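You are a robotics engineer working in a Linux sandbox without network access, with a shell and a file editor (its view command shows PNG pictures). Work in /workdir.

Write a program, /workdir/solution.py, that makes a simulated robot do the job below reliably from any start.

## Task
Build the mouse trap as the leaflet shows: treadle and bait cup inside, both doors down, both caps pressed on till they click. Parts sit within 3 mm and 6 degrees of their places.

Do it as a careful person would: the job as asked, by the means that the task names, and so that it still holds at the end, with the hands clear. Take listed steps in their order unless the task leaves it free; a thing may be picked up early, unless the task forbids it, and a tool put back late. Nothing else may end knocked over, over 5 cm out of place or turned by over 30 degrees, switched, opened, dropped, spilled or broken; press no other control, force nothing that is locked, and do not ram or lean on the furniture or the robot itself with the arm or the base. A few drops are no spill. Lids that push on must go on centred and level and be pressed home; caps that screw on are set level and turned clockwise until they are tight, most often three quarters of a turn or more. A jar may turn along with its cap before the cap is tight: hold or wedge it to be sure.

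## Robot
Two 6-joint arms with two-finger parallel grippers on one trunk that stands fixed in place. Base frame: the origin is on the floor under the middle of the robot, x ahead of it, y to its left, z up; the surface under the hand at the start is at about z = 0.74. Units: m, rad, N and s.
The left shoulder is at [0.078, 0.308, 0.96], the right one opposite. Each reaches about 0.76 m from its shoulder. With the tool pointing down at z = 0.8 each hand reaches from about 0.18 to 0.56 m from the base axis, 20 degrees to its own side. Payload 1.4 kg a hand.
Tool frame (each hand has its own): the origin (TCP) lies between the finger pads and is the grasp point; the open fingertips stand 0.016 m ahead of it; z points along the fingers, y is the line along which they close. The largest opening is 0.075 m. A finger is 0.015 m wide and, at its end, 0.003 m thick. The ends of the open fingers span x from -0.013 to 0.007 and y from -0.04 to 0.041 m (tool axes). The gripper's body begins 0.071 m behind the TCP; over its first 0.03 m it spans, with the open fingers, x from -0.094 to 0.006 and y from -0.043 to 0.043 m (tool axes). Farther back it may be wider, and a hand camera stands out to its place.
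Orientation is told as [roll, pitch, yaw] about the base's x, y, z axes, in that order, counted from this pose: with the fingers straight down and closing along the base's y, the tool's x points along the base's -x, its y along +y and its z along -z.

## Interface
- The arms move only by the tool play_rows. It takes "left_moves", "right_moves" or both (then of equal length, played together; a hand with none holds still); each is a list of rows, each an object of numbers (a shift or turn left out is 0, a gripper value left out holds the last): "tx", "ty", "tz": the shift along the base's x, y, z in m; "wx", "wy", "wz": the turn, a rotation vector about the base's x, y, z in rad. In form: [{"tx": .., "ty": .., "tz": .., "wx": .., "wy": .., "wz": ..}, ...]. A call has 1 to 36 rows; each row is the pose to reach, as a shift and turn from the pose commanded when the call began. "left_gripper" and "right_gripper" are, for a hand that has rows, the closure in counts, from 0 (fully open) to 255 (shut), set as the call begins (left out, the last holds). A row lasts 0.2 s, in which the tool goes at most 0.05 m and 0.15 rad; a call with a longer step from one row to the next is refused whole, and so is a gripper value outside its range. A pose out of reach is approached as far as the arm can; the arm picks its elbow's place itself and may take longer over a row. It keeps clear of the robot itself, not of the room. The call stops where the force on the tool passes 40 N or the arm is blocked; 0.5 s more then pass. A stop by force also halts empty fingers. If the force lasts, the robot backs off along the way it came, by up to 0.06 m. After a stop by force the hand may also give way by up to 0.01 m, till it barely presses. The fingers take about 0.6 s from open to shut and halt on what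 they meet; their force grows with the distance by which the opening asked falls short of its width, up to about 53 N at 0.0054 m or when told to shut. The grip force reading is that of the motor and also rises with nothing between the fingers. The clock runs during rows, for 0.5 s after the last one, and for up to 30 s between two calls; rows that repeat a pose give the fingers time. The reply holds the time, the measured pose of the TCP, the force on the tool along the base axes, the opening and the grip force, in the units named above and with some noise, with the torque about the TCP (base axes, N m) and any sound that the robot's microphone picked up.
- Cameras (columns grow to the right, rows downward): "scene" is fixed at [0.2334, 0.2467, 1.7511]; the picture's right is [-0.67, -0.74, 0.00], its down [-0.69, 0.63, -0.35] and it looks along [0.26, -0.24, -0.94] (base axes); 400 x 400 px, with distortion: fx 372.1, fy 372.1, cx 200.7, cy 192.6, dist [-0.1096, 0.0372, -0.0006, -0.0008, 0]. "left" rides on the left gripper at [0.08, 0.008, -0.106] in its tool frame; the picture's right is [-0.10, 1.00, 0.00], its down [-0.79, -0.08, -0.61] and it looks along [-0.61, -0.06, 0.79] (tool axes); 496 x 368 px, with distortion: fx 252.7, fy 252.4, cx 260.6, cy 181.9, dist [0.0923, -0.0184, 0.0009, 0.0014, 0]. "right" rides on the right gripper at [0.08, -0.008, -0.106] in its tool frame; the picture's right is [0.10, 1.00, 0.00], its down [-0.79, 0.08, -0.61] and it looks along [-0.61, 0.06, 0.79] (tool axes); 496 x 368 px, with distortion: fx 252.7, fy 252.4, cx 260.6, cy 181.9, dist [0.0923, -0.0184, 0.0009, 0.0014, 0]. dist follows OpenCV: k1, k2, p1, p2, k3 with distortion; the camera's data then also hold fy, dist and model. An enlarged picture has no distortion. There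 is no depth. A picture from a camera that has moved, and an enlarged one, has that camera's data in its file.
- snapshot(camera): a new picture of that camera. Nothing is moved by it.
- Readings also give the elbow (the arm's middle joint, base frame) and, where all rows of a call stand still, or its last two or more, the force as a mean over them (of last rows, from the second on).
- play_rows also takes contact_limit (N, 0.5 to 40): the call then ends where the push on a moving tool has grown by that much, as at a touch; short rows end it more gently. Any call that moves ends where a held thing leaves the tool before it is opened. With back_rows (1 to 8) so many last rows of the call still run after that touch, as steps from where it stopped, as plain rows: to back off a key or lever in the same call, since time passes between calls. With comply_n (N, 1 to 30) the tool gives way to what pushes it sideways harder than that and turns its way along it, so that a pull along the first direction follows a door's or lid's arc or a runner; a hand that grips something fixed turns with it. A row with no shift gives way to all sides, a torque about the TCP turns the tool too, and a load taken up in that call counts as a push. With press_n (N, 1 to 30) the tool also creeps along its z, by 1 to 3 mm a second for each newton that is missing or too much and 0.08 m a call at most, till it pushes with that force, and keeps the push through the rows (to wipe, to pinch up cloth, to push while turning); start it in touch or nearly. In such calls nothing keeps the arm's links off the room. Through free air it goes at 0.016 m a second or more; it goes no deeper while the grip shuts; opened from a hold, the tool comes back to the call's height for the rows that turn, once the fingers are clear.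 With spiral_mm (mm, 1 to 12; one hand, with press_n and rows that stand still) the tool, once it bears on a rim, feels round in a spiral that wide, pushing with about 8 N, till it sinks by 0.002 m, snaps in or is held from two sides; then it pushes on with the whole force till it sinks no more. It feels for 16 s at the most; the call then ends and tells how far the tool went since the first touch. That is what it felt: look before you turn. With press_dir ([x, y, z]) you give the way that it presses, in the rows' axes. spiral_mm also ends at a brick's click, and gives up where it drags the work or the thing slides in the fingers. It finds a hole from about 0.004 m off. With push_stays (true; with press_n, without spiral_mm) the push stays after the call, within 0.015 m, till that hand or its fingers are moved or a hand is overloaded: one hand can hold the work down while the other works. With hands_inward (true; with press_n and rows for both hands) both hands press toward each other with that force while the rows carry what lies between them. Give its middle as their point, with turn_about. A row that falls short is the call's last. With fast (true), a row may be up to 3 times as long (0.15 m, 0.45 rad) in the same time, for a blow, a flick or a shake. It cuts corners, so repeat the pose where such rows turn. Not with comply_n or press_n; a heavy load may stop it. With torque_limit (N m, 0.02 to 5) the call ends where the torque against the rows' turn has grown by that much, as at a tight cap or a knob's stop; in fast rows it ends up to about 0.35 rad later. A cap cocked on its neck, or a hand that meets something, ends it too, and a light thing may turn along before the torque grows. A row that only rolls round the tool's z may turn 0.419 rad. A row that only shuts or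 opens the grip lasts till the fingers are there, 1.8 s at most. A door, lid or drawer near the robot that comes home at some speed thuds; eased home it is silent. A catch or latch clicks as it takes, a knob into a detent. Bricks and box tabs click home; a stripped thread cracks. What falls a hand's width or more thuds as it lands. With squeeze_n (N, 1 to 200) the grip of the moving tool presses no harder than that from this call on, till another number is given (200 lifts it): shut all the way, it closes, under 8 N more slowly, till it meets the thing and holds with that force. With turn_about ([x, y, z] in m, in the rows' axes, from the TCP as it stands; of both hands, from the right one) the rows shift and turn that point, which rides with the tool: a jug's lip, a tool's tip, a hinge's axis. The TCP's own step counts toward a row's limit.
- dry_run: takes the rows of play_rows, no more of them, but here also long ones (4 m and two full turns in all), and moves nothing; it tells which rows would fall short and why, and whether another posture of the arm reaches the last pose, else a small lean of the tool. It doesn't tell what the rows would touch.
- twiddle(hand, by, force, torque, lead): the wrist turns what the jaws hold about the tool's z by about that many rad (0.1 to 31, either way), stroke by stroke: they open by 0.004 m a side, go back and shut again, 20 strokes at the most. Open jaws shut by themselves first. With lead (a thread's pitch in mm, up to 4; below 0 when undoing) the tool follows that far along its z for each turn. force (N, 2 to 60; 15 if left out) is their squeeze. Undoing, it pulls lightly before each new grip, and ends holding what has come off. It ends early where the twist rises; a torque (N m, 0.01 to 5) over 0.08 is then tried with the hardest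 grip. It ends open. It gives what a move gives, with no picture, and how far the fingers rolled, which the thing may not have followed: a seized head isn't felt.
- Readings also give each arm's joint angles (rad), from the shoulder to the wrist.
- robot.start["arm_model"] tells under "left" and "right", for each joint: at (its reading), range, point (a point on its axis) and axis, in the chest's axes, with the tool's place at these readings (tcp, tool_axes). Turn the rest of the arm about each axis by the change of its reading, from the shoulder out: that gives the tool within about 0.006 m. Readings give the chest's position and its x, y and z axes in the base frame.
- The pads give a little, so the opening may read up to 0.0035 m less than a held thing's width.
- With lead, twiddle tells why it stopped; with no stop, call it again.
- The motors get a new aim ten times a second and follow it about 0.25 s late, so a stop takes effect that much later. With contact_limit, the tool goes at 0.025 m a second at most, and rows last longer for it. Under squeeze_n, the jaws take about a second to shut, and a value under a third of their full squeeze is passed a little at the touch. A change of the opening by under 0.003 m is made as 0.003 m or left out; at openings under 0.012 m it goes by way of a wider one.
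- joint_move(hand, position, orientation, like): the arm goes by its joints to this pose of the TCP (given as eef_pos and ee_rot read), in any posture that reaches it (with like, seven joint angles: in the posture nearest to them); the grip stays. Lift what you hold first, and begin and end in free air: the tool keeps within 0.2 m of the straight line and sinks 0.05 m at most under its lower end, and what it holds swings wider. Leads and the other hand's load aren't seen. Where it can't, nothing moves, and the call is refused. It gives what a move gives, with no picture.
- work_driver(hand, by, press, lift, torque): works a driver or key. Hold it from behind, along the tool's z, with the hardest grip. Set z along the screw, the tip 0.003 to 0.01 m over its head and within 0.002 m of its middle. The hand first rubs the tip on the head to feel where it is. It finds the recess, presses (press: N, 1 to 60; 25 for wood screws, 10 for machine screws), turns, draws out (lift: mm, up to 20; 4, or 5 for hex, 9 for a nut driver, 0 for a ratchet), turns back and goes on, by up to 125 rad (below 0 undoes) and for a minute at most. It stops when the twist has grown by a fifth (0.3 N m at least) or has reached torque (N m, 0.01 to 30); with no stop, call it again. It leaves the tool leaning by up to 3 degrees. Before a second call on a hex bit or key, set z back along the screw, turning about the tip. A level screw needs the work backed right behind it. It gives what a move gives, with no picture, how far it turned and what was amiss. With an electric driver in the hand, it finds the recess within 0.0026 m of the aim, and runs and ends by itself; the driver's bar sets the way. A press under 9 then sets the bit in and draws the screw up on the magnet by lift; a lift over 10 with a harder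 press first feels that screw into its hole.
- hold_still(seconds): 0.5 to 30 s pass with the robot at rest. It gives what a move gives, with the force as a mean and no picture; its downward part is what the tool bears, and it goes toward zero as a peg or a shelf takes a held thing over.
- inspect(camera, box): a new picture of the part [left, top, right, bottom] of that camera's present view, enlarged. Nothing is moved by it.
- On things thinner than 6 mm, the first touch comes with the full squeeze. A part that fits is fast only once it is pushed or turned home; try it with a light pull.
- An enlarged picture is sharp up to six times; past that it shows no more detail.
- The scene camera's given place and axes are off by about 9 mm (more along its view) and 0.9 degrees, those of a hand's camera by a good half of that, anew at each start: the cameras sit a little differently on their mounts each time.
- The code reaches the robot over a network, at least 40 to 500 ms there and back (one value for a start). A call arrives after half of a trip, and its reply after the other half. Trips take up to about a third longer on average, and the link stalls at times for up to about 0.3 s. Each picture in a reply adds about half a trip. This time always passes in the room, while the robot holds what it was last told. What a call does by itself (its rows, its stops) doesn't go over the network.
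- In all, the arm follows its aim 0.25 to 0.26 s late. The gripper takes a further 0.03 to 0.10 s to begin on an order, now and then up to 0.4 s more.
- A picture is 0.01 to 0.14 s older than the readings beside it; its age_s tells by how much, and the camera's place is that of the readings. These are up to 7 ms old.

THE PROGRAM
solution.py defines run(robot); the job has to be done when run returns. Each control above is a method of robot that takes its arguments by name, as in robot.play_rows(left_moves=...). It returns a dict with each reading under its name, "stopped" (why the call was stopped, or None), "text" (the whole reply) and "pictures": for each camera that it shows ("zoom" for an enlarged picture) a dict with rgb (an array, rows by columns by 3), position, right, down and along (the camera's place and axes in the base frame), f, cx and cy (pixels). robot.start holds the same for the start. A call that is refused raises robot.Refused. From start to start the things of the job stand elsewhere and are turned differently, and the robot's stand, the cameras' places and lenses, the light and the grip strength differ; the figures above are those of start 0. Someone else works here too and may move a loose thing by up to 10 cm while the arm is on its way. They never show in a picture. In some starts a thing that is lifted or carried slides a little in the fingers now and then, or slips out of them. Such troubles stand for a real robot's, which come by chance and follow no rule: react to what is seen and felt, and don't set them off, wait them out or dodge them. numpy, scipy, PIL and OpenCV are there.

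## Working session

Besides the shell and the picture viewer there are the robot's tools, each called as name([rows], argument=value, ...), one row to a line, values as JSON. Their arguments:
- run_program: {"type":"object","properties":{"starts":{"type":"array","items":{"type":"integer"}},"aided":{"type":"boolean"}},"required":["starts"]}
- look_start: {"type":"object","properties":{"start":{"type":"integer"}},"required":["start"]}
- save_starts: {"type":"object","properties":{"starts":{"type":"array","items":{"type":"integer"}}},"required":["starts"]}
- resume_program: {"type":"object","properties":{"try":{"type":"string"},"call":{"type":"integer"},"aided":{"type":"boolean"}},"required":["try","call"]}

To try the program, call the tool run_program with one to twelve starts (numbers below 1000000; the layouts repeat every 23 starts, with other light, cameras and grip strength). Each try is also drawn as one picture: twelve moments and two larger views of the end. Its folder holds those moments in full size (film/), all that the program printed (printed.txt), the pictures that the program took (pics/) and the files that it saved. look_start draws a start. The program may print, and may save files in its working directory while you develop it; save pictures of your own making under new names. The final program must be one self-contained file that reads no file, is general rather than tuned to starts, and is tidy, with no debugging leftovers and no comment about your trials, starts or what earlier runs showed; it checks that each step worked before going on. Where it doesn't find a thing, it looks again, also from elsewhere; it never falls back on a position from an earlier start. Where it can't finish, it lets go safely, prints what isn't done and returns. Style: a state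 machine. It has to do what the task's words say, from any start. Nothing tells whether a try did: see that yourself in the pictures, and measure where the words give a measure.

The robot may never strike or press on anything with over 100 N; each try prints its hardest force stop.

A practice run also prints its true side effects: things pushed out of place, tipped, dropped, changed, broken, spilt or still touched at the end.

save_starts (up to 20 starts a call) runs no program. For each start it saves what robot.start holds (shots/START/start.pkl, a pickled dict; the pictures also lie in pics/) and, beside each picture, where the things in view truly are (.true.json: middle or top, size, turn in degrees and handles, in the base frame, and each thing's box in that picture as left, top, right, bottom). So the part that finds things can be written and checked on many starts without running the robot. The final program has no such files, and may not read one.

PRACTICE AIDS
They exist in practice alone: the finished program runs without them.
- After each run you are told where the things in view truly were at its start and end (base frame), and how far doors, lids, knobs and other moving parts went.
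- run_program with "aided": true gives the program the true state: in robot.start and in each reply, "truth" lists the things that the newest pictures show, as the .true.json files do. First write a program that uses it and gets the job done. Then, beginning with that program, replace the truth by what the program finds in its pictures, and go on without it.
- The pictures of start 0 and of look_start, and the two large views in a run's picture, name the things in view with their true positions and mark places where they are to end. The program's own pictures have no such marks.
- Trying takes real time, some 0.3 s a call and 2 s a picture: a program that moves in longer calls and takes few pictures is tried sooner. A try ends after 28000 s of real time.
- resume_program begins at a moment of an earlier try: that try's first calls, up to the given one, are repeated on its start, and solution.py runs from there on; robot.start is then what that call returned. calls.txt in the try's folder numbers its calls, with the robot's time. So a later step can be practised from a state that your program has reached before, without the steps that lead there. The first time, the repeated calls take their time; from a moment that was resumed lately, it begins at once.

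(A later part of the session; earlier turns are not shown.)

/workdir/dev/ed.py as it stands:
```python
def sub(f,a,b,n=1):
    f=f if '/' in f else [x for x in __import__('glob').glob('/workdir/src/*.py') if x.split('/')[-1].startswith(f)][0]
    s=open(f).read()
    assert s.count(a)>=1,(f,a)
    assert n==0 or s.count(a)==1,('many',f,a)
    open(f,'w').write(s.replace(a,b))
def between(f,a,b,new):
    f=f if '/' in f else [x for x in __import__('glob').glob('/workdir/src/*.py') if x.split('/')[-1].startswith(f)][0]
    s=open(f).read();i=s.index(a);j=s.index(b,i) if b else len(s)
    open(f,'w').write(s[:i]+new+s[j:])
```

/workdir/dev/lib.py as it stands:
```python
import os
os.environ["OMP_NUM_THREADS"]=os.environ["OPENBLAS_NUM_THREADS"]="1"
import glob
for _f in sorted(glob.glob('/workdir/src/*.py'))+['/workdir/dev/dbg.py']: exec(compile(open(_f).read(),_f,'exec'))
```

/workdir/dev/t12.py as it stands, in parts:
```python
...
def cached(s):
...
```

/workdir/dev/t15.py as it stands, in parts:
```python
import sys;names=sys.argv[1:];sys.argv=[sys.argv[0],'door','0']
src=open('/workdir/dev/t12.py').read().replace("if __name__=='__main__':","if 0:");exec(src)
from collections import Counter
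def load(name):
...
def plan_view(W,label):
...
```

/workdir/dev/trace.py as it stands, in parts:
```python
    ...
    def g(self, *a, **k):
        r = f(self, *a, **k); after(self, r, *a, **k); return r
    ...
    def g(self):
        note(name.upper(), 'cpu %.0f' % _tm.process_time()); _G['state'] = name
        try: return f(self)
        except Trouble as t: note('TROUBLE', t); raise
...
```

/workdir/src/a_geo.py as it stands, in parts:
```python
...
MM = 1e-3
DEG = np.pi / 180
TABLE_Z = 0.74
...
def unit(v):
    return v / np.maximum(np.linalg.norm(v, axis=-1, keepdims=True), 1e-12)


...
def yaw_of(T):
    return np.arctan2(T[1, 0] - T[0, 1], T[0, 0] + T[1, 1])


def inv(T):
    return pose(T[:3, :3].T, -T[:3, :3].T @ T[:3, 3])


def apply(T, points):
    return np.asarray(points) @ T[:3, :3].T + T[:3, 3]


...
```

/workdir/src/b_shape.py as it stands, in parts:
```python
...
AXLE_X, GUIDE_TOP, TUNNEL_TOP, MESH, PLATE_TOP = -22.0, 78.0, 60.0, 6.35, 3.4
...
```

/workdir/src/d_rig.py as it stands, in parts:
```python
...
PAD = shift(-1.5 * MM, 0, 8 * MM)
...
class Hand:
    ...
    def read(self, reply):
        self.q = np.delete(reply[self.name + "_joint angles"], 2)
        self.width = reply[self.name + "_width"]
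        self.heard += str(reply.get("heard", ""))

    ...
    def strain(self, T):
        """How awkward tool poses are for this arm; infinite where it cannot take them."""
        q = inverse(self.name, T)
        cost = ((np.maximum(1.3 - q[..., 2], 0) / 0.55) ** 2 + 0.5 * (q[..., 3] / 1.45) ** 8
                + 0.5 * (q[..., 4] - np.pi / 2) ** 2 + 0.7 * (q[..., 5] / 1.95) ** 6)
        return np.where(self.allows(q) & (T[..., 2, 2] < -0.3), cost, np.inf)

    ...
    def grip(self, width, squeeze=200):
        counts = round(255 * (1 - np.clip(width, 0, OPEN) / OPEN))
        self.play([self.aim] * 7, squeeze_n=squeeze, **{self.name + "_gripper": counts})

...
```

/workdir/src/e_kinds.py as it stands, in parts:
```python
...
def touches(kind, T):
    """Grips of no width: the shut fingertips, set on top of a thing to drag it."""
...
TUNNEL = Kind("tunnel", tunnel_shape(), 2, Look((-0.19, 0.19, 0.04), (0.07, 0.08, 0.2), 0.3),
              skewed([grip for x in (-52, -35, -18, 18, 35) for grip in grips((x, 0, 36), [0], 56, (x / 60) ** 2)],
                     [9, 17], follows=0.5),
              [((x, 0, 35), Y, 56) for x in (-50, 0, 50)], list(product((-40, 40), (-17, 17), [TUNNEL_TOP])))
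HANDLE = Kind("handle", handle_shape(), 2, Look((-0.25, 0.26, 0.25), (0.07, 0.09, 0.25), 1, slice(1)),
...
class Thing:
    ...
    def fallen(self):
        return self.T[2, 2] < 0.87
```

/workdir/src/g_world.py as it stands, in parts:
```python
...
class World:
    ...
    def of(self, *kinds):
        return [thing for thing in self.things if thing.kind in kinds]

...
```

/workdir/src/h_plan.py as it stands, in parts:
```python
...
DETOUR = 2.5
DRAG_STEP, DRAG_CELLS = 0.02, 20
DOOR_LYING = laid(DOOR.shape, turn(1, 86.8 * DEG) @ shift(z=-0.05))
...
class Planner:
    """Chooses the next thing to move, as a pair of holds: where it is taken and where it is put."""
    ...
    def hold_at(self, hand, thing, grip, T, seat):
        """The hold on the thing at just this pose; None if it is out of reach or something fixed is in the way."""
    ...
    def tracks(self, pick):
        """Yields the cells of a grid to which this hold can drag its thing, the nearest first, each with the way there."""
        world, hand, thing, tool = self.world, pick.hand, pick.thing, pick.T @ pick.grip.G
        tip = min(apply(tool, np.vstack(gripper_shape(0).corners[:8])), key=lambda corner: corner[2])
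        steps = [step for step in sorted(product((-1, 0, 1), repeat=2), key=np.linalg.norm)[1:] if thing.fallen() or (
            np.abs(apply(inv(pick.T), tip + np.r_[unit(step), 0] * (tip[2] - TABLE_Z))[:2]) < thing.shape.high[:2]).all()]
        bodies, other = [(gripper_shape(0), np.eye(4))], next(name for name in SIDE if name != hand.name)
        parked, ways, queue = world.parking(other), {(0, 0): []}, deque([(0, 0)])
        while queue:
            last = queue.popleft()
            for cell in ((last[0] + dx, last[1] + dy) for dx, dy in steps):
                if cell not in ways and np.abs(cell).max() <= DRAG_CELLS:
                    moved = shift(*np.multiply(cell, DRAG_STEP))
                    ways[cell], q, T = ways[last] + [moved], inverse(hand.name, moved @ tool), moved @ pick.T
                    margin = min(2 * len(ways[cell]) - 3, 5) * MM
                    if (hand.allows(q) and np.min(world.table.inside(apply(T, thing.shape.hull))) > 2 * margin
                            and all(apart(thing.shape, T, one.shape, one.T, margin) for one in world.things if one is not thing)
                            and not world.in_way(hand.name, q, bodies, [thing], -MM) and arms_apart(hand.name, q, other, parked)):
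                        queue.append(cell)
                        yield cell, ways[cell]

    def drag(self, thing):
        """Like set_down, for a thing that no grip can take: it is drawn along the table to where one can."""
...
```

```bash
cd /workdir/dev; cat hook.py trace.py inject.py; cat ev.sh n.sh w.sh
```

```text
# ======================================================== development hook (not part of the final program)
import pickle as _pk, os as _os, time as _tm, traceback as _tb
np.set_printoptions(precision=4, suppress=True, linewidth=200)
class _Rec:
    def __init__(s, robot):
        s._r = robot; s.start = robot.start; s.Refused = robot.Refused; s.n = 0; s.truth = robot.start.get('truth')
        s.f = open('log.pks', 'wb'); s._put('start', {}, robot.start)
    def _put(s, name, k, r):
        if isinstance(r, dict):
            r = dict(r); r['pictures'] = {c: {**p, 'rgb': cv2.imencode('.png', p['rgb'], [cv2.IMWRITE_PNG_COMPRESSION, 1])[1].tobytes()} for c, p in r.get('pictures', {}).items()}
        _pk.dump((name, k, r), s.f); s.f.flush()
    def __getattr__(s, name):
        def call(**k):
            s.n += 1; _G['n'] = s.n
            try: r = getattr(s._r, name)(**k)
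            except s.Refused as e:
                s._put(name, k, 'refused: ' + str(e)); note('REFUSED', name, e); raise
            s._put(name, k, r)
            if r.get('truth'): s.truth = r['truth']
            if 'time' in r: _G['t'] = r['time']
            if r.get('stopped'): note('STOP', r['stopped'][:110])
            extra = {a: b for a, b in r.items() if not a.startswith(('left_', 'right_', 'chest', 'stop', 'time', 'text', 'pictures', 'truth')) and 'times; it has' not in a and 'joints allow' not in a and a != 'taken'}
            if extra: note('EXTRA', str(extra)[:300])
            return r
        return call
_G = {'n': 0, 't': 0, 'f': None, 'k': 0}
def note(*a):
    if _G['f'] is None: _G['f'] = open('notes.txt', 'w')
    print('[%d %.0fs]' % (_G['n'], _G['t']), *a, file=_G['f'], flush=True)
def mmdeg(T):
    d = log6(T) if np.ndim(T) == 2 else T
    return '(%.2f %.2f %.2f | %.2f %.2f %.2f)' % (*(d[:3] / MM), *(d[3:] / DEG))
_run = run
def run(robot):
    t0 = _tm.process_time()
    try: _run(robot if isinstance(robot, _Rec) or type(robot).__name__ == "Replay" else _Rec(robot))
    except Exception:
        note(_tb.format_exc()); print(_tb.format_exc()[-600:])
    print('calls', _G['n'], 'cpu %.0f' % (_tm.process_time() - t0))

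# ---- tracing
import functools as _ft
_G['shots'] = []; _G['truth'] = {}
def _draw(view, shape, T, screens, T0=None):
    im = np.ascontiguousarray(np.clip(view.rgb[:, :, ::-1] * 1.4, 0, 255).astype(np.uint8))
    i, X_, uv, n, _ = outline(view, shape, T, screens)
    for p, m in zip(uv, n):
        t = np.array([-m[1], m[0]]) * 0.7
        cv2.line(im, tuple(np.rint((p - t) * 16).astype(int).tolist()), tuple(np.rint((p + t) * 16).astype(int).tolist()), (255, 0, 255), 1, cv2.LINE_AA, 4)
    return np.ascontiguousarray(im[::-1, ::-1])
_fit = fit
def fit(views, shape, T, prior, screens=(), widths=(4, 2.5, 1.5, 1), mean=None):
    m = _fit(views, shape, T, prior, screens, widths, mean)
    m.dbg = (views, shape, screens, T if mean is None else mean); _G['last'] = m
    return m
_best = best_of
def best_of(ms):
    m = _best(ms); _G['last'] = m; _G['all'] = ms
    return m
def _shot(tag):
    m = _G.get('last')
    if m is None: return ''
    views, shape, screens, mean = m.dbg
    _os.makedirs('ov', exist_ok=True); _G['k'] += 1
    im = _draw(views[0], shape, m.T, screens)
    cv2.putText(im, '%d c%d %s q%.2f' % (_G['k'], _G['n'], tag, m.quality), (4, 16), 0, 0.5, (0, 255, 255), 1, cv2.LINE_AA)
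    cv2.imwrite('ov/%03d.jpg' % _G['k'], im, [cv2.IMWRITE_JPEG_QUALITY, 88])
    sd = np.sqrt(np.diag(np.linalg.inv(m.information)))
    return '#%d q%.2f n%d d%s sd(%.1f %.1f %.1f|%.1f %.1f %.1f)' % (_G['k'], m.quality, m.count, mmdeg(inv(mean) @ m.T), *(sd[:3] / MM), *(sd[3:] / DEG))
def _wrap(cls, name, after):
    f = getattr(cls, name)
    @_ft.wraps(f)
    def g(self, *a, **k):
        r = f(self, *a, **k); after(self, r, *a, **k); return r
    setattr(cls, name, g)
def _truth(job_robot, kind, T):
    c = [t for t in (job_robot.truth or []) if t['name'].split()[-1] == kind.name]
    if not c: return ''
    p = apply(T, kind.shape.middle)
    t = min(c, key=lambda t: np.hypot(*(p[:2] - t['centre'][:2]))); f = 360 / kind.folds
    return ' truth%s yaw%.0f' % (np.round((p - t['centre']) / MM, 1), (yaw_of(T) / DEG - t['yaw'] + f / 2) % f - f / 2)
_wrap(Eyes, 'measure_fingers', lambda s, r, h: note(' fingers', _shot('fingers')))
_wrap(Eyes, 'measure_board', lambda s, r, h, *a, **k: note(' board', _shot('board'), 'FAIL' if r is None else _truth(s.robot, BOARD, r)))
_wrap(Eyes, 'measure_loose', lambda s, r, h, th, *a: th.kind is BOARD or note(' loose', _shot('loose'), 'FAIL' if r is None else _truth(s.robot, th.kind, r)))
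_wrap(Eyes, 'measure_held', lambda s, r, h: note(' held', _shot('held'), 'w%.1f' % (h.width / MM), _truth(s.robot, h.load.kind, h.tool() @ h.hold)))
_wrap(Eyes, 'sees_seated', lambda s, r, h, seat, local: note(' built', seat.kind.name, _shot('built'), 'ok' if r else 'FAIL'))
_wrap(Weave, 'fit', lambda s, r, *a: _G.update(last=r))
_wrap(Eyes, 'find_board', lambda s, r, *a: note(' scene board', r and _truth(s.robot, BOARD, s.world.board.T)))
_wrap(Eyes, 'take_stock', lambda s, r, *a: note(' stock', [t.kind.name + _truth(s.robot, t.kind, t.T) for t in s.world.of(*PARTS)], 'missing', [k.name for k in s.world.missing()]))
_wrap(World, 'forget', lambda s, r, th: note(' forget', th.kind.name))
_wrap(Hand, 'settle', lambda s, r, T, via=(): note(' settle', mmdeg(np.r_[s.tool()[:3, 3] - T[:3, 3], log6(inv(T) @ s.tool())[3:]]), 'looks', s.looks))
_wrap(Hand, 'descend', lambda s, r, T: note(' descend %.1f' % (r / MM), mmdeg(np.r_[s.tool()[:3, 3] - T[:3, 3], log6(inv(T) @ s.tool())[3:]]), 'lags', _G['lags'][-8:], 'F', s.force))
_wrap(Hand, 'press', lambda s, r, T, f: note(' press', f, mmdeg(np.r_[s.tool()[:3, 3] - T[:3, 3], log6(inv(T) @ s.tool())[3:]]), 'F', s.force, s.heard))
_G['lags'] = []
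_wrap(Hand, 'play', lambda s, r, *a, **k: _G['lags'].append(round(float(s.tool()[2, 3] - s.aimed()[2, 3]) / MM, 1)))
_wrap(Hand, 'grip', lambda s, r, w, *a: note(' grip %.1f -> %.1f' % (w / MM, s.width / MM)))
_rd = Hand.read
def _read(s, reply):
    _rd(s, reply); s.force = reply.get(s.name + '_ft_force')
Hand.read = _read
_wrap(Job, 'sight_goal', lambda s, r, **k: note('  off', mmdeg(inv(s.goal) @ s.place.hand.tool() @ s.place.hand.hold), 'side %.2f up %.2f' % tuple(np.array(s.off_goal()) / MM), 'F', s.place.hand.force))
def _mv(s, r):
    if r: note('MOVE', r[0].thing.kind.name, r[0].hand.name, 'lean %.0f' % (np.arccos(-r[0].grip.G[2, 2]) / DEG), 'w%.0f' % (r[0].grip.width / MM), 'cost %.1f %.1f' % (r[0].cost, r[1].cost), r[0].T[:2, 3], '->', 'seat' if r[1].seat else r[1].T[:2, 3])
_wrap(Planner, 'next_move', _mv)
def _state(name):
    f = getattr(Job, name)
    @_ft.wraps(f)
    def g(self):
        note(name.upper(), 'cpu %.0f' % _tm.process_time()); _G['state'] = name
        try: return f(self)
        except Trouble as t: note('TROUBLE', t); raise
    setattr(Job, name, g)
import re as _re, inspect as _ins
for _n, _f in list(vars(Job).items()):
    if callable(_f) and _f.__code__.co_argcount == 1 and not hasattr(_f, '__wrapped__') and _n not in ('run', 'off_goal', 'astray') and not _ins.isgeneratorfunction(_f): _state(_n)

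def _hunt(s, r, near, likely=()):
    _os.makedirs('hunts', exist_ok=True); _G['h'] = _G.get('h', 0) + 1
    js = sorted(_G['js'], key=lambda j: -j[0]); _G['js'] = []
    ims = []
    for v in s.views:
        T = js[0][2] if js else None
        im = _draw(v, s.kind.shape, T, s.screens) if T is not None else v.rgb[::-1, ::-1, ::-1].copy()
        c = v.size - v.pixels(apply(v.at, apply(T, s.kind.shape.middle) if r is not None else np.r_[near[:2], 0.76])); h = 250 if r is not None else 480
        ims.append(cv2.resize(window(im, c - h, c + h), (500, 500), interpolation=cv2.INTER_AREA))
    cv2.imwrite('hunts/%d.jpg' % _G['h'], np.hstack(ims))
    _pk.dump(dict(kind=s.kind.name, near=near, likely=likely, T=r, table=(t := s.sights[0].table).cells, things=[(th.kind.name, th.T) for th in _G['job'].world.things[1:]], built=[(st.kind.name, T) for st, T in _G['job'].world.built.items()],
        sights=[dict(png=cv2.imencode('.png', g.view.rgb)[1].tobytes(), blind=cv2.imencode('.png', g.view.blind)[1].tobytes(), f=g.view.f, centre=g.view.centre, camera=g.camera) for g in s.sights]), open('hunts/%d.pkl' % _G['h'], 'wb'))
    note(' HUNTED', _G['h'], s.kind.name, [(round(float(j[0])), round(float(j[1]), 2)) for j in js[:4]], 'NONE' if r is None else 'at %s up %s low %.1f' % (r[:3, 3].round(3), r[2, :3].round(2), (lowest(s.kind.shape, r) - TABLE_Z) / MM) + _truth(_G['job'].robot, s.kind, r))
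_G['js'] = []
_wrap(Hunt, 'judged', lambda s, r, T: _G['js'].append(r))
_wrap(Hunt, 'search', _hunt)
_wrap(Job, '__init__', lambda s, r, robot: _G.update(job=s))

# ---- practice only: let things go while they are carried, to exercise the recovery
_INJ = {}
def _injecting(s, name):
    inner = _Rec.__getattr__(s, name)
    if name != 'play_rows': return inner
    def call(**k):
        job = _G.get('job'); side = 'left' if 'left_moves' in k else 'right'
        hand = job and job.hands[side == 'right']; rows = k[side + '_moves']
        if 'rng' not in _INJ:
            _INJ['rng'] = rng = np.random.default_rng(int(abs(s.start['left_eef_pos'][0] * 1e4 + s.start['right_eef_pos'][1] * 1e7)) + _SALT)
            _INJ['todo'] = list(rng.choice(_KINDS, _COUNT, replace=False)); note('INJECT plan', _INJ['todo'])
        if not (hand and hand.load and hand.load.kind.name in _INJ['todo'] and _G.get('state') in _STATES and len(rows) > 3) or _INJ['rng'].random() > _CHANCE:
            return inner(**k)
        _INJ['todo'].remove(hand.load.kind.name)
        n = int(_INJ['rng'].integers(1, len(rows) - 1))
        inner(**{side + '_moves': rows[:n]})
        rel = []
        for r in rows[n:n + 3]:
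            a, b = (np.array([x[c] for c in ('tx', 'ty', 'tz', 'wx', 'wy', 'wz')]) for x in (rows[n - 1], r))
            rel.append(dict(zip(('tx', 'ty', 'tz', 'wx', 'wy', 'wz'), np.r_[b[:3] - a[:3], (Rotation.from_rotvec(b[3:]) * Rotation.from_rotvec(a[3:]).inv()).as_rotvec()].tolist())))
        inner(**{side + '_moves': rel, side + '_gripper': max(0, int(255 * (1 - (hand.width + 0.016) / OPEN)))})
        r = dict(inner(**{side + '_moves': [{'tx': 0}] * 7, side + '_gripper': 255})); r['stopped'] = 'injected'
        note('INJECTED', hand.load.kind.name, _G['state'], np.round(r[side + '_eef_pos'], 3), 'w', r[side + '_width'])
        return r
    return call
class _Inj(_Rec):
    __getattr__ = _injecting
_run2 = run
def run(robot): _run2(_Inj(robot))
#!/bin/bash
# ev.sh RUN : events after the first drop or trouble
for f in /workdir/runs/*$1*/notes.txt; do echo "== $f"; grep -E "MOVE|TROUBLE|HUNTED|INJECT|REFUSED|EXTRA|REROUTE|UNJAM|WITHDRAW|GIVE_UP|Error|FAIL" $f | grep -v -E "'heard': '(snap|thud)'}" | sed -E 's/ sd\([^)]*\)//; s/ cpu [0-9]+//; s/ d\([^)]*\)//; s/ [0-9]+s\]/]/; s/np\.str_//g; s/ lean / /; s/ cost//; s/  +/ /g; s/\), \([0-9]+, [0-9.]+\), \([0-9]+, [0-9.]+\)\]/)]/' | awk -v all=${2:-0} '{ if ($2!="MOVE" || hot>0 || all) print; if ($2!="MOVE") hot=2; else hot-- }' | cut -c1-150; done
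#!/bin/bash
# n.sh RUN N : the last N notes
f=$(ls -d /workdir/runs/*$1 | tail -1)
tail -n ${2:-20} $f/notes.txt | sed -E 's/ sd\([^)]*\)//; s/ cpu [0-9]+//' | cut -c1-${3:-170}
w () 
{ 
    sed -E 's/ sd\([^)]*\)//; s/ cpu [0-9]+//' runs/$1/notes.txt | awk -F'[][ ]' -v a=$2 -v b=$3 '$2>=a && $2<=b' | cut -c1-170
}
cd /workdir; w $@
```

```bash
cd /workdir/dev; cat ../runs/027_start18/printed.txt | head -30; ls sv | grep stuck; cat wl.py; python t15.py tunnel_18_0 2>&1 | tail -5
```

```text
stuck_door_0_1.pkl
stuck_door_1_0.pkl
stuck_door_2_2.pkl
stuck_door_3_0.pkl
stuck_door_3_1.pkl
stuck_door_4_1.pkl
stuck_door_4_3.pkl
stuck_door_5_1.pkl
exec(open('/workdir/dev/lib.py').read())
K={k.name:k for k in PARTS+(BOARD,LEAFLET)}
class R: pass
def world(s):
    d=pickle.load(open(f'/workdir/dev/sv/{s}.pkl','rb'));r=R();r.start=d['start'];cal=Calibration(np.eye(4));hands=[Hand(r,n,cal) for n in SIDE]
    for h in hands: h.q=REST.copy()
    W=World();f=f'/workdir/dev/sv/{s}.room'
    if not os.path.exists(f):
        w=View(d['whole']);tb=Table();tb.take_in(w,w.T);v=stitched(d['whole'],d['tiles']);si=Sight(v,v.T,tb);L=si.search(LEAFLET);si.cover(LEAFLET.shape,L);B=si.search(BOARD)
        tB=truepose([t for t in d['things'] if 'board' in t['name']][0]);T=inv(v.T)@B
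        m=fit([v],BOARD.shape,T,belief(15,1),widths=(4,3,2,1.2,1));cam=tB@inv(m.T);tb=Table();tb.take_in(w,cam)
        pickle.dump((tb.cells,Sight(v,cam,tb).search(LEAFLET)),open(f,'wb'))
    cells,L=pickle.load(open(f,'rb'));W.table.include(cells);W.add(LEAFLET,L)
    for t in d['things']:
        k=K.get(t['name'].split()[-1])
        if k and k is not LEAFLET:
            th=W.add(k,truepose(t))
            if k is BOARD: W.board=th
    return W,hands,Planner(W,hands),cal
                  ~~~~^^^^^^
  File "/workdir/dev/t15.py", line 5, in load
    s=int(name.split('_')[1]);W,hands,P,cal=world(s);things,built=pickle.load(open(f'/workdir/dev/sv/stuck_{name}.pkl','rb'));W.things=[W.frame];KK={**K,'door rack':RACK}
                                                                              ~~~~^^^^^^^^^^^^^^^^^^^^^^^^^^^^^^^^^^^^^^^^^^
FileNotFoundError: [Errno 2] No such file or directory: '/workdir/dev/sv/stuck_tunnel_18_0.pkl'cat: ../runs/027_start18/printed.txt: No such file or directory
```

```bash
cd /workdir/dev; ls ../runs/027_start18; cat t19.py; cat > t19.py <<'E'
import sys
sys.argv=[sys.argv[0]]
exec(open('/workdir/dev/t15.py').read().replace("if __name__=='__main__':\n  ims","if 0:\n  ims"))
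kindname='tunnel'
W,hands,P,cal=cached(18)
cv2.imwrite('o.png',cv2.resize(plan_view(W,'18'),None,fx=2,fy=2))
for t in W.things: print(t.kind.name,t.T[:2,3].round(3),round(yaw_of(t.T)/DEG))
print(TUNNEL.shape.low,TUNNEL.shape.high)
E
python t19.py; cat ../src/a_geo.py | sed -n 95,176p
```

```text
pics
import sys;_n=sys.argv[1:]
exec(open('/workdir/dev/t15.py').read().replace("if __name__=='__main__':\n  ims","if 0:\n  ims"))
W,hands,P,cal=load('door_4_3');th=W.of(DOOR)[0];seat=W.open_seats()[0];print(len(W.open_seats()),(W.board.T@seat.T)[:3,3],yaw_of(W.board.T)/DEG)
for h,g in product(hands,filter(pivots,pinched(DOOR,DOOR_LYING))):
    st,en,g2=pivoting(g);on=P.hold(h,th,g2,W.board.T@seat.T,seat)
    spots=P.spots(np.arange(0,360,15)*DEG);room=W.room(th.shape,spots@en,[o for o in W.things if o is not th])
    c=h.strain(spots@st@g.G)+h.strain(spots@en@g2.G)
    lean=lambda T:round(np.arctan2(-T[2,0],-T[2,2])/DEG)
    print(h.name,'lying',lean(DOOR_LYING@g.G),'start',lean(st@g.G),'end',lean(en@g2.G),'seat',lean(g2.G),on and round(on.cost,1),np.isfinite(P.strains(h,DOOR,W.board.T@seat.T,g2,seat)),'spots',np.isfinite(c).sum(),(np.isfinite(c)&(room>0.025)).sum(),P.pivot(Hold(h,th,g,DOOR_LYING,None,0,0,[],[],None),seat)[0])
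kindname='tunnel';W,hands,P,cal=cached(18);th=W.of(TUNNEL)[0]
_tr=Planner.tracks
def tr(s,pick):
    cells=[]
    for c,w in _tr(s,pick): cells.append(c);yield c,w
    t=pick.T@pick.grip.G
    print('  track',pick.hand.name,'lean %.0f'%(np.arccos(-t[2,2])/DEG),'cam',t[:2,0].round(1),pick.grip.G[:2,3].round(3),len(cells),cells and (np.min(cells,0),np.max(cells,0)))
Planner.tracks=tr
print(P.drag(th))
robot's frame [0. 0.] 0
leaflet [ 0.659 -0.377] -134
board [ 0.425 -0.175] 28
tunnel [ 0.738 -0.033] 101
handle [ 0.312 -0.279] 46
door [ 0.289 -0.432] -135
door rack [ 0.289 -0.432] -135
door [ 0.25  -0.472] -135
door rack [ 0.25  -0.472] -135
cap [ 0.398 -0.316] 49
cap [ 0.4 -0.6] -45
[-0.07  -0.028  0.   ] [0.07  0.028 0.06 ]
    return np.diag(1 / np.r_[np.ones(3) * mm * MM, np.ones(3) * degrees * DEG] ** 2)


# ---------------------------------------------------------------- arm kinematics

SIDE = {"left": 1.0, "right": -1.0}
DOWN = turn(1, np.pi)
LOW = np.array([-2.583, -1.536, 0.035, -1.536, 0.035, -2.059])
HIGH = np.array([3.019, 2.059, 3.054, 1.536, 3.107, 2.059])
UPPER_ARM, FOREARM, WRIST, TOOL = 0.264, (-0.06, 0, 0.245), 0.074, (0.044, 0, 0.1663)


def arm_base(name):
    return np.array([0.06, 0.3 * SIDE[name], 0.96])


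def links(name, q):
    """Frames of the shoulder, elbow, both wrist joints and the tool."""
    s = SIDE[name]
    shoulder = shift(*arm_base(name)) @ turn(2, -s * q[..., 0]) @ shift(0.02) @ turn(1, q[..., 1])
    elbow = shoulder @ shift(z=UPPER_ARM) @ turn(1, q[..., 2])
    pitch = elbow @ shift(*FOREARM) @ turn(1, q[..., 3])
    swing = pitch @ shift(z=WRIST) @ turn(0, s * (np.pi / 2 - q[..., 4]))
    return shoulder, elbow, pitch, swing, swing @ turn(2, -s * q[..., 5]) @ shift(*TOOL)


def forward(name, q):
    return links(name, q)[-1]


def inverse(name, T):
    """Joint angles for a tool pose or a stack of them; not a number where it is out of reach."""
    s, R = SIDE[name], T[..., :3, :3]
    w = T[..., :3, 3] - R @ TOOL - arm_base(name)
    heading = np.arctan2(w[..., 1], w[..., 0])
    R = turn(2, -heading)[..., :3, :3] @ R
    swing = np.arcsin(np.clip(-R[..., 1, 2], -1, 1))
    pitch = np.arctan2(R[..., 0, 2], R[..., 2, 2]) % (2 * np.pi)
    R = (turn(0, -swing) @ turn(1, -pitch))[..., :3, :3] @ R
    out, up = np.hypot(w[..., 0], w[..., 1]) - 0.02 - WRIST * np.sin(pitch), w[..., 2] - WRIST * np.cos(pitch)
    fore = np.linalg.norm(FOREARM)
    c = (out ** 2 + up ** 2 - UPPER_ARM ** 2 - fore ** 2) / (2 * UPPER_ARM * fore)
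    bend = np.where(np.abs(c) <= 1, np.arccos(np.clip(c, -1, 1)), np.nan)
    shoulder = np.arctan2(out, up) - np.arctan2(fore * np.sin(bend), UPPER_ARM + fore * c)
    elbow = bend + np.arctan2(-FOREARM[0], FOREARM[2])
    return np.stack([-s * heading, shoulder, elbow, pitch - shoulder - elbow, np.pi / 2 - s * swing,
                     -s * np.arctan2(R[..., 1, 0], R[..., 0, 0])], -1)


def within_limits(q, spare, elbow):
    return (q > LOW + spare).all(-1) & (q < HIGH - spare).all(-1) & (q[..., 2] > elbow)


def gravity_load(name, q):
    """Torque of the arm's weight on each joint, in N m."""
    frames = links(name, q)[:4]
    centres = [apply(T, c) for T, c in zip(frames, [(0, 0, 0.13), (-0.05, 0, 0.12), (0, 0, 0.05), (0, 0, 0.06)])]
    axes = [T[:3, 1] for T in frames[:3]] + [-SIDE[name] * frames[3][:3, 0]]
    load = np.zeros(6)
    for j, (T, axis) in enumerate(zip(frames, axes)):
        arm = sum(weight * (c - T[:3, 3]) for weight, c in zip((14.4, 9.6, 7.8, 7.4)[j:], centres[j:]))
        load[j + 1] = arm[0] * axis[1] - arm[1] * axis[0]
    return load


def tool_pose(p, yaw=0.0, lean=0.0):
    """The tool at p, its camera behind it as seen along yaw, its fingers leaning ahead by lean."""
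    return flat(*p, yaw) @ turn(1, -lean) @ DOWN


# Balls that cover the arm: frame (as in links), centre and radius.
BALLS = ([(0, (0, 0, z), 0.046) for z in (0, 0.07, 0.14, 0.2, 0.264)]
         + [(1, (-0.06, 0, z), 0.046) for z in (0.01, 0.07, 0.13, 0.19, 0.245)]
         + [(3, (0, 0, 0), 0.046), (3, (-0.065, 0, 0), 0.044)]
         + [(4, (-0.044, 0, -0.115), 0.04), (4, (-0.065, 0, -0.07), 0.055), (4, (-0.02, 0, -0.07), 0.055),
            (4, (-0.01, 0, -0.02), 0.048), (4, (0.085, 0, -0.117), 0.03)])
RADII, ARM_BALLS = np.array([radius for _, _, radius in BALLS]), 12


def balls(name, q):
    frames = links(name, q)
    return np.stack([frames[k][..., :3, :3] @ centre + frames[k][..., :3, 3] for k, centre, _ in BALLS], -2)
```

View /workdir/dev/o.png

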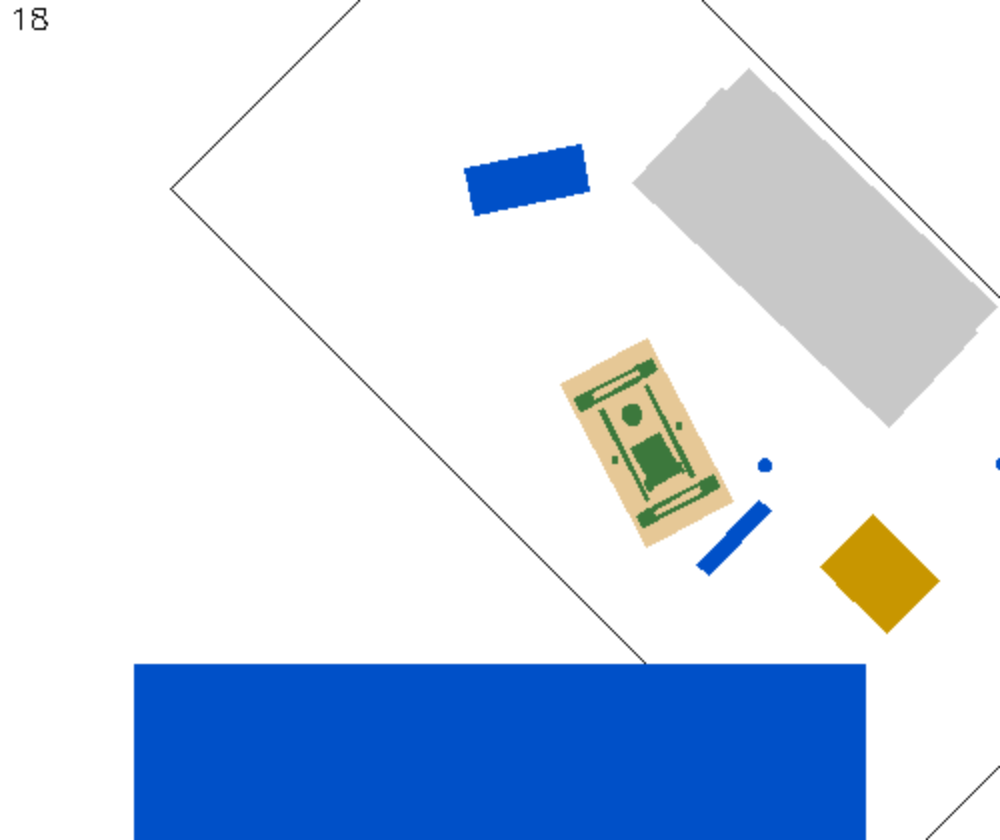

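```bash
cd /workdir/dev; cat > t19.py <<'E'
import sys
sys.argv=[sys.argv[0]]
exec(open('/workdir/dev/t15.py').read().replace("if __name__=='__main__':\n  ims","if 0:\n  ims"))
kindname='tunnel'
W,hands,P,cal=cached(18);th=W.of(TUNNEL)[0]
for top in product((-50,-25,0,25,50),(-20,0,20),[TUNNEL_TOP]):
    TUNNEL.tops=[top];out=[]
    for h in hands:
        gs=[(h.strain(th.T@g.G)+g.cost,g) for g in touches(TUNNEL,th.T)];gs=sorted([g for g in gs if np.isfinite(g[0])],key=lambda g:g[0])
        ok=[(c,g) for c,g in gs if P.hold_at(h,th,g,th.T,None)]
        out.append((h.name[0],len(gs),len(ok),ok and (round(ok[0][0],1),round(np.arccos(-(th.T@ok[0][1].G)[2,2])/DEG),round(np.arcsin((th.T@ok[0][1].G)[2,1])/DEG))))
    print(top[:2],apply(th.T,np.array(top)*MM)[:2].round(3),out)
E
python t19.py; sed -n '/^def gripper_shape/,/^def /p' ../src/b_shape.py; grep -n "def tunnel_shape" -A12 ../src/b_shape.py
```

```text
(-50, -20) [ 0.767 -0.078] [('l', 0, 0, []), ('r', 4, 2, (np.float64(2.4), 66, 66))]
(-50, 0) [ 0.748 -0.082] [('l', 0, 0, []), ('r', 9, 6, (np.float64(2.0), 66, -66))]
(-50, 20) [ 0.728 -0.086] [('l', 0, 0, []), ('r', 16, 14, (np.float64(1.8), 66, -66))]
(-25, -20) [ 0.762 -0.054] [('l', 0, 0, []), ('r', 4, 4, (np.float64(2.5), 66, 66))]
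(-25, 0) [ 0.743 -0.058] [('l', 0, 0, []), ('r', 8, 7, (np.float64(2.0), 66, -66))]
(-25, 20) [ 0.723 -0.061] [('l', 0, 0, []), ('r', 16, 14, (np.float64(1.8), 66, -66))]
(0, -20) [ 0.758 -0.029] [('l', 0, 0, []), ('r', 2, 2, (np.float64(2.6), 66, -66))]
(0, 0) [ 0.738 -0.033] [('l', 1, 1, (np.float64(2.9), 66, 66)), ('r', 8, 7, (np.float64(2.1), 66, 66))]
(0, 20) [ 0.718 -0.037] [('l', 4, 4, (np.float64(2.3), 66, 66)), ('r', 13, 12, (np.float64(1.8), 66, 66))]
(25, -20) [ 0.753 -0.005] [('l', 0, 0, []), ('r', 2, 2, (np.float64(2.8), 66, -66))]
(25, 0) [ 0.733 -0.008] [('l', 5, 5, (np.float64(2.3), 66, 66)), ('r', 5, 5, (np.float64(2.2), 66, -66))]
(25, 20) [ 0.714 -0.012] [('l', 8, 8, (np.float64(2.0), 66, -66)), ('r', 12, 12, (np.float64(1.9), 66, 66))]
(50, -20) [0.748 0.02 ] [('l', 4, 4, (np.float64(2.4), 66, 66)), ('r', 0, 0, [])]
(50, 0) [0.728 0.016] [('l', 9, 8, (np.float64(2.0), 66, -66)), ('r', 5, 5, (np.float64(2.3), 66, -66))]
(50, 20) [0.709 0.012] [('l', 12, 11, (np.float64(1.8), 66, -66)), ('r', 10, 10, (np.float64(1.9), 66, 66))]
def gripper_shape(width, whole=True):
    """Fingers and body in the tool frame; the whole of it also has the wrist and the camera."""
    return gripper_of(2 * round(width / MM / 2), whole)
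217:def tunnel_shape():
218-    s = Shape(3.0, GREY)
219-    x, y, z, r = 68.8, 26.7, 58.3, 1.25
220-    s.box((-70, 70), (-28, 28), (56.8, TUNNEL_TOP), weight=0)
221-    for b in (-1, 1):
222-        s.box((-70, 70), (b * 25.3, b * 28), (0, TUNNEL_TOP), weight=0)
223-        s.rod((3 - x, b * y, z - 0.3), (x - 3, b * y, z - 0.3), r, 0.5)
224-        s.rod((3 - x, b * y, r), (x - 3, b * y, r), r, 0.5)
225-        s.rod((b * x, 3 - y, z), (b * x, y - 3, z), r, 2)
226-        for a in (-1, 1):
227-            s.rod((a * x, b * y, 3), (a * x, b * y, z - 3), r, 1.2)
228-    s.step = MESH
229-    for k in np.arange(-10, 11):
```

```bash
cd /workdir; cat src/i_eyes.py
```

```text
# ---------------------------------------------------------------- looking

def best_of(matches):
    return max(matches, key=lambda match: match.quality * min(1, match.count / 12))


def track(views, shape, T, prior, screens, reach, widths=FINE):
    """The better of the fits from the expected pose and from the likeliest place within reach of it."""
    view = views[0]
    offset, _ = slide(view, shape, T, min(reach * view.f / max(apply(T, shape.middle)[2], 0.1), 150), screens,
                      2.0 if widths is FINE else 3.0)
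    starts = [T] + [swung(view, shape, T, offset)] * bool(np.linalg.norm(offset) > 2)
    return best_of([fit(views, shape, start, prior, screens, widths, T) for start in starts])


def track_part(view, kind, T, prior, screens, reach):
    """Tracks a loose part, and makes sure that the fit is not one that only looks alike."""
    if kind is TUNNEL:
        return Weave(view, kind.shape, T, screens).fit(T, prior, screens)
    match = track([view], kind.shape, T, prior, screens, reach)
    if kind is TREADLE and (other := fit([view], kind.shape, match.T @ HALF_TURN, prior, screens)).quality > match.quality + 0.03:
        return other
    return match


class Eyes:
    """Keeps the world and the calibration in step with what the cameras show."""

    def __init__(self, robot, world, hands, calibration):
        self.robot, self.world, self.hands, self.calibration = robot, world, hands, calibration

    def sharp_view(self, camera):
        """All that a camera shows, enlarged, and the plain picture of it."""
        whole = self.robot.snapshot(camera=camera)["pictures"][camera]
        size = np.tile(whole["rgb"].shape[1::-1], 2)
        boxes = [(size * [x, y, x + 6, y + 6] // 16).tolist() for y in (0, 5, 10) for x in (0, 5, 10)]
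        return stitched(whole, [self.robot.inspect(camera=camera, box=box)["pictures"]["zoom"] for box in boxes]), whole

    def scene_view(self):
        (view, whole), camera = self.sharp_view("scene"), self.calibration.scene()
        self.world.table.take_in(View(whole), camera)
        view.blind |= silhouette(view, FRAME.shape.corners[:1], inv(camera))
        for hand in self.hands:
            blind_arm(view, camera, hand.name, hand.joints())
        return view, camera

    def hand_view(self, hand, sharp=False):
        view = self.sharp_view(hand.name)[0] if sharp else hand.picture()
        fingers = silhouette(view, gripper_shape(hand.width, False).corners, inv(hand.mount()))
        view.blind |= cv2.dilate(fingers, np.ones((11, 11)))
        return view, hand.camera()

    def screens(self, hand, *skip):
        """All that may hide something from the hand's camera."""
        back = inv(hand.camera())
        if hand.load:
            hand.load.T = hand.tool() @ hand.hold
        return [(gripper_shape(hand.width, False), inv(hand.mount()), MM)] + [
            (thing.shape, back @ thing.T, 0.5 * MM) for thing in self.world.things[1:] if thing not in skip]

    def find_leaflet(self, view, camera):
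        world = self.world
        T = Sight(view, camera, world.table).search(LEAFLET)
        if T is not None:
            world.things = [thing for thing in world.things if thing.kind is not LEAFLET]
            world.add(LEAFLET, T)

    def find_board(self, view, camera):
        """Finds the board, with all that is built on it, in a view of the scene camera; tells whether it is found."""
        world, calibration, board = self.world, self.calibration, self.world.board
        kind = Kind("board", board.shape if board else BOARD.shape, 1, BOARD.look, rest=BOARD_TOP)
        T = Sight(view, camera, world.table, world.of(LEAFLET)).search(kind)
        if T is None:
            return False
        if board:
            T = min((T, T @ HALF_TURN), key=lambda T: gap(T, board.T)[1])
        if not board or gap(T, board.T)[0] > 8 * MM or gap(T, board.T)[1] > 4 * DEG:
            calibration.set_board(BOARD.levelled(T), 0.05)
            expected = calibration.expect(lambda: inv(calibration.scene()) @ calibration.board())
            calibration.absorb(expected, fit([view], kind.shape, expected[0], np.linalg.inv(expected[2])))
            world.board = board or world.add(BOARD, T)
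            world.board.T = calibration.board()
        return True

    def settle_flip(self, hand):
        """Makes sure from near by which end of the bare board is which."""
        board = self.world.board
        view, T = hand.picture(apply(board.T, board.shape.hull), 20), inv(hand.camera()) @ board.T
        same, flipped = (fit([view], board.shape, T @ R, belief(2, 1), self.screens(hand, board)) for R in (np.eye(4), HALF_TURN))
        if flipped.quality > same.quality + 0.03:
            board.T = board.T @ HALF_TURN
            self.calibration.set_board(board.T, 3 * MM)

    def audit(self, view, camera, things):
        """Forgets those of the things in whose place the bare table shows."""
        sight = Sight(view, camera, self.world.table, self.world.of(LEAFLET, BOARD))
        for thing in things:
            if sight.bare(thing):
                self.world.forget(thing)

    def take_stock(self, view, camera):
        """Searches a view for the parts that are missing."""
        world = self.world
        sight = Sight(view, camera, world.table, world.of(LEAFLET, BOARD, *PARTS) + world.ghosts)
        for kind in PARTS:
            while kind in world.missing() and (T := sight.search(kind)) is not None:
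                sight.cover(kind.shape, world.add(kind, kind.levelled(T)).T)
            for rack in world.of(RACK) if kind is DOOR else ():
                sight.cover(rack.shape, rack.T)

    def close_sight(self, hand, kind):
        """A sharp sight for finding a fallen part, which may lie on the board, next to its like."""
        world = self.world
        self.measure_board(hand, [hand.picture()])
        twins = [Thing(kind, world.board.T @ T) for seat, T in world.built.items() if seat.kind is kind]
        return Sight(*self.hand_view(hand, True), world.table, world.of(LEAFLET, *PARTS) + twins, [world.board])

    def measure_fingers(self, hand):
        """Learns from the fingers in the picture how the camera sits on the hand; tells whether they are seen."""
        shape = finger_outline(hand.width)
        view = hand.picture(apply(hand.tool(), shape.points), 30)
        expected = T, _, S = self.calibration.expect(lambda: inv(hand.mount()))
        starts = [shift(z=depth * MM) @ T for depth in (0, -6, 6, -12, 12, -18, 18)]
        starts = [glided(view, shape, start, slide(view, shape, start, 60)[0], Z) for start in starts]
        match = best_of([fit([view], shape, start, np.linalg.inv(S), (), (8, 5, 3, 2, 1.2, 1), T) for start in [T] + starts])
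        if match.quality > 0.65:
            self.calibration.absorb(expected, match)
        return match.quality > 0.65

    def expect_board(self, hand):
        return self.calibration.expect(lambda: inv(hand.camera()) @ self.calibration.board(), hand.name)

    def measure_board(self, hand, views, reach=0.01, learn=True):
        """The board's pose as the hand sees it, or None. Without learn the arm may be bent by a push."""
        board, screens = self.world.board, self.screens(hand, self.world.board)
        expected = T, _, S = self.expect_board(hand)
        slack = carried(inv(T) @ inv(hand.mount()))
        slack = 0 if learn else slack @ np.linalg.inv(belief(3, 0.7)) @ slack.T
        match = track(views, board.shape, T, np.linalg.inv(S + slack), screens, reach, FINE if reach < 0.02 else COARSE)
        if match.quality < GOOD_FIT or match.count < 30:
            return None
        seen = hand.camera() @ match.T
        if learn:
            surprise = log6(inv(T) @ match.T)
            if surprise @ np.linalg.solve(S, surprise) > 40:
                self.calibration.loosen_board(np.linalg.norm(surprise[:3]) + MM)
                expected = self.expect_board(hand)
                match = fit(views, board.shape, match.T, np.linalg.inv(expected[2]), screens, mean=T)
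            self.calibration.absorb(expected, match)
            board.T = self.calibration.board()
            seen = hand.camera() @ match.T
        return seen

    def measure_loose(self, hand, thing, reach=6 * MM):
        """The pose of a loose thing as the hand sees it from near by, or None."""
        kind, view = thing.kind, hand.picture(apply(thing.T, thing.shape.hull), 25)
        if kind is BOARD:
            return self.measure_board(hand, [view])
        camera = hand.camera()
        match = track_part(view, kind, inv(camera) @ thing.T, loose(kind, thing.T, 4, 4), self.screens(hand, thing), reach)
        if match.quality < GOOD_FIT:
            return None
        self.world.move(thing, (kind.levelled if kind.stands(thing.T) else kind.at_rest)(camera @ match.T))
        return camera @ match.T

    def find_again(self, hand, thing):
        """Looks for a part in and round the place where it was last seen; tells whether it is found."""
        world, kind = self.world, thing.kind
        if not kind.stands(thing.T):
            return self.measure_loose(hand, thing, 12 * MM) is not None
        view, camera = self.hand_view(hand)
        screens, back = self.screens(hand, thing, thing.stand), inv(camera)
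        known = [one for one in world.of(LEAFLET, BOARD, *PARTS) if one is not thing]
        places = [thing.T, Sight(view, camera, world.table, known).search(kind)]
        matches = [track_part(view, kind, back @ T, loose(kind, kind.levelled(T), 5, 5), screens, 8 * MM)
                   for T in places if T is not None]
        matches[0].quality += 0.05
        match = best_of(matches)
        self.audit(view, camera, [one for one in world.near(thing.T) if one is not thing])
        if match.quality < GOOD_FIT:
            return False
        world.move(thing, kind.like(kind.levelled(camera @ match.T), thing.T))
        return self.measure_loose(hand, thing) is not None or gap(thing.T, places[0])[0] > 0.02

    def measure_held(self, hand):
        """Measures how the thing sits in the fingers, and whether it has slid in them; returns the picture."""
        thing, mount = hand.load, hand.mount()
        view = hand.picture(apply(hand.tool() @ hand.hold, thing.shape.hull), 40)
        screens, (mean, prior) = self.screens(hand, thing), hand.held
        widths = FINE[2:] if thing.quality else FINE
        match = fit([view], thing.shape, inv(mount) @ hand.hold, prior, screens, widths, inv(mount) @ mean)
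        if match.quality < max(GOOD_FIT + 0.1, (thing.quality or 0.72) - 0.06):
            wide = in_fingers(hand.hold, 6, 12)
            slips = [PAD @ exp6([x * MM, 0, z * MM, 0, angle * DEG, 0]) @ inv(PAD) @ hand.hold
                     for x, z in ((0, 0), (0, 4), (0, 8), (4, 2), (-4, 2)) for angle in (0, -7, 7, -16, 16, -28, 28)]
            other = max((fit([view], thing.shape, inv(mount) @ T, wide, screens, (8, 5, 3, 1.5, 1)) for T in slips),
                        key=lambda other: other.quality ** 2 * other.count)
            if other.quality > max(GOOD_FIT, match.quality + 0.1, match.quality * match.count / (other.count or 1)):
                match = other
                hand.trust(mount @ match.T, 1.2, 1.5)
        if match.quality > 0.3:
            hand.hold = mount @ match.T
            if not thing.quality:
                hand.trust(hand.hold, 0.5, 0.4)
        thing.quality = match.quality
        return view

    def sees_seated(self, hand, seat, local):
        """Whether the hand's camera shows that a part sits in the seat, turned as in pose local."""
        board, kind, rest = self.world.board, seat.kind, self.world.assembly(seat)
        views = [hand.picture(apply(board.T @ local, kind.shape.hull), 40), hand.picture()]
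        before, board.shape = board.shape, joined([(rest, np.eye(4)), (kind.shape, local)])
        seen, board.shape = self.measure_board(hand, views), before
        if seen is None:
            return False
        T, prior = inv(hand.camera()) @ seen, belief(1.5, (1, 1, 0.5 if kind.round else 2))
        match = track(views[:1], kind.shape, T @ local, prior, self.screens(hand, board) + [(rest, T, 0)], 5 * MM)
        return match.quality > GOOD_FIT and seat.takes(inv(T) @ match.T)
```

```bash
cd /workdir/dev; python - <<'E'
from ed import *
sub('e_','list(product((-40, 40), (-17, 17), [TUNNEL_TOP])))','list(product((-40, 0, 40), (-19, 19), [TUNNEL_TOP])))')
sub('h_','DRAG_STEP, DRAG_CELLS = 0.02, 20','DRAG_STEP, DRAG_CELLS, TABLE_FRICTION = 0.02, 20, 0.7')
sub('h_','''        steps = [step for step in sorted(product((-1, 0, 1), repeat=2), key=np.linalg.norm)[1:] if thing.fallen() or (
            np.abs(apply(inv(pick.T), tip + np.r_[unit(step), 0] * (tip[2] - TABLE_Z))[:2]) < thing.shape.high[:2]).all()]
''','''        lever = TABLE_FRICTION * (tip[2] - TABLE_Z)
        steps = [step for step in sorted(product((-1, 0, 1), repeat=2), key=np.linalg.norm)[1:] if thing.fallen()
                 or (np.abs(apply(inv(pick.T), tip + lever * np.r_[unit(step), 0])[:2]) < thing.shape.high[:2]).all()]
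''')
E
cat > t19.py <<'E'
import sys
sys.argv=[sys.argv[0]]
exec(open('/workdir/dev/t15.py').read().replace("if __name__=='__main__':\n  ims","if 0:\n  ims"))
kindname='tunnel'
W,hands,P,cal=cached(18);th=W.of(TUNNEL)[0]
_tr=Planner.tracks
def tr(s,pick):
    cells=[]
    for c,w in _tr(s,pick): cells.append(c);yield c,w
    t=pick.T@pick.grip.G
    print('  track',pick.hand.name,'lean %.0f'%(np.arccos(-t[2,2])/DEG),'z',t[:2,2].round(1),'cam',t[:2,0].round(1),(pick.grip.G@PAD)[:2,3].round(3),len(cells),cells and (np.min(cells,0),np.max(cells,0)))
Planner.tracks=tr
t0=time.time();c,a,b=P.drag(th);print(c,time.time()-t0)
if a: print(a.hand.name,(a.grip.G@PAD)[:3,3],(a.T@a.grip.G)[:3,:3].round(2),[tuple((m[:2,3]/0.02).round().astype(int).tolist()) for m in b.track])
E
python t19.py 2>&1 | tail -30
```

```text
  track right lean 66 z [ 0.9 -0. ] cam [-0.  1.] [-0.046  0.027] 14 (array([0, 0]), array([2, 6]))
  track left lean 66 z [ 0.7 -0.6] cam [0.6 0.8] [0.04  0.029] 10 (array([ 0, -2]), array([3, 3]))
  track right lean 66 z [0.7 0.6] cam [ 0.6 -0.8] [0.004 0.028] 16 (array([ 0, -2]), array([2, 5]))
  track right lean 66 z [0.7 0.6] cam [ 0.6 -0.8] [0.044 0.028] 10 (array([ 0, -3]), array([2, 1]))
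  track right lean 66 z [0.7 0.6] cam [ 0.6 -0.8] [-0.036  0.028] 13 (array([0, 0]), array([2, 6]))
  track left lean 66 z [ 0.9 -0.3] cam [0.3 0.9] [0.037 0.028] 5 (array([ 0, -2]), array([2, 2]))
  track right lean 55 z [0.6 0.5] cam [ 0.6 -0.8] [-0.036  0.027] 5 (array([0, 0]), array([1, 3]))
  track right lean 55 z [0.8 0.3] cam [-0.1 -0.8] [-0.037  0.022] 0 []
  track right lean 55 z [0.6 0.5] cam [ 0.1 -0.8] [-0.038  0.023] 0 []
  track right lean 55 z [0.8 0.3] cam [-0.4  0.9] [-0.008  0.023] 6 (array([ 0, -2]), array([1, 2]))
  track right lean 66 z [ 0.9 -0. ] cam [-0.  1.] [-0.006  0.027] 18 (array([ 0, -3]), array([3, 4]))
  track right lean 55 z [0.6 0.5] cam [ 0.6 -0.8] [0.004 0.027] 7 (array([ 0, -2]), array([1, 2]))
  track right lean 66 z [0.9 0.3] cam [ 0.3 -0.9] [0.047 0.026] 8 (array([ 0, -4]), array([3, 0]))
  track right lean 55 z [0.8 0.3] cam [-0.6  0.5] [-0.044  0.021] 0 []
  track right lean 55 z [0.8 0.3] cam [ 0.3 -1. ] [0.007 0.025] 5 (array([ 0, -2]), array([1, 1]))
  track left lean 66 z [ 0.9 -0. ] cam [-0. -1.] [0.049 0.024] 9 (array([ 0, -2]), array([3, 3]))
  track right lean 55 z [ 0.8 -0. ] cam [-0.  1.] [-0.007  0.025] 8 (array([ 0, -3]), array([2, 2]))
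  track left lean 55 z [ 0.6 -0.5] cam [0.6 0.8] [0.039 0.028] 2 (array([ 0, -1]), array([1, 1]))
  track left lean 55 z [ 0.8 -0.3] cam [-0.4 -0.9] [0.049 0.019] 1 (array([ 0, -1]), array([ 0, -1]))
  track right lean 66 z [ 0.9 -0. ] cam [-0.  1.] [0.034 0.027] 11 (array([ 0, -4]), array([3, 1]))
  track right lean 55 z [0.6 0.5] cam [ 0.6 -0.8] [0.044 0.027] 4 (array([ 0, -2]), array([ 1, -1]))
  track right lean 55 z [0.8 0.3] cam [-0.4  0.9] [0.032 0.023] 3 (array([ 0, -2]), array([ 1, -1]))
  track left lean 66 z [ 0.7 -0.6] cam [0.6 0.8] [-0.     0.029] 44 (array([ 0, -1]), array([ 3, 14]))
  track left lean 66 z [ 0.9 -0.3] cam [-0.4 -0.9] [0.01 0.02] 43 (array([ 0, -1]), array([ 3, 15]))
  track left lean 55 z [ 0.8 -0. ] cam [-0. -1.] [0.048 0.022] 2 (array([ 0, -1]), array([1, 1]))
  track right lean 66 z [ 0.9 -0. ] cam [-0. -1.] [-0.031  0.024] 1 (array([0, 1]), array([0, 1]))
8.577004011456488 2.454033136367798
right [-0.0464 -0.0114  0.0667] [[-0.04  0.41  0.91]
 [ 1.    0.09 -0.  ]
 [-0.08  0.91 -0.41]] [(-1, 0), (-2, 0), (-3, 0), (-4, 0), (-5, 1), (-6, 2), (-7, 3), (-8, 4)]
```

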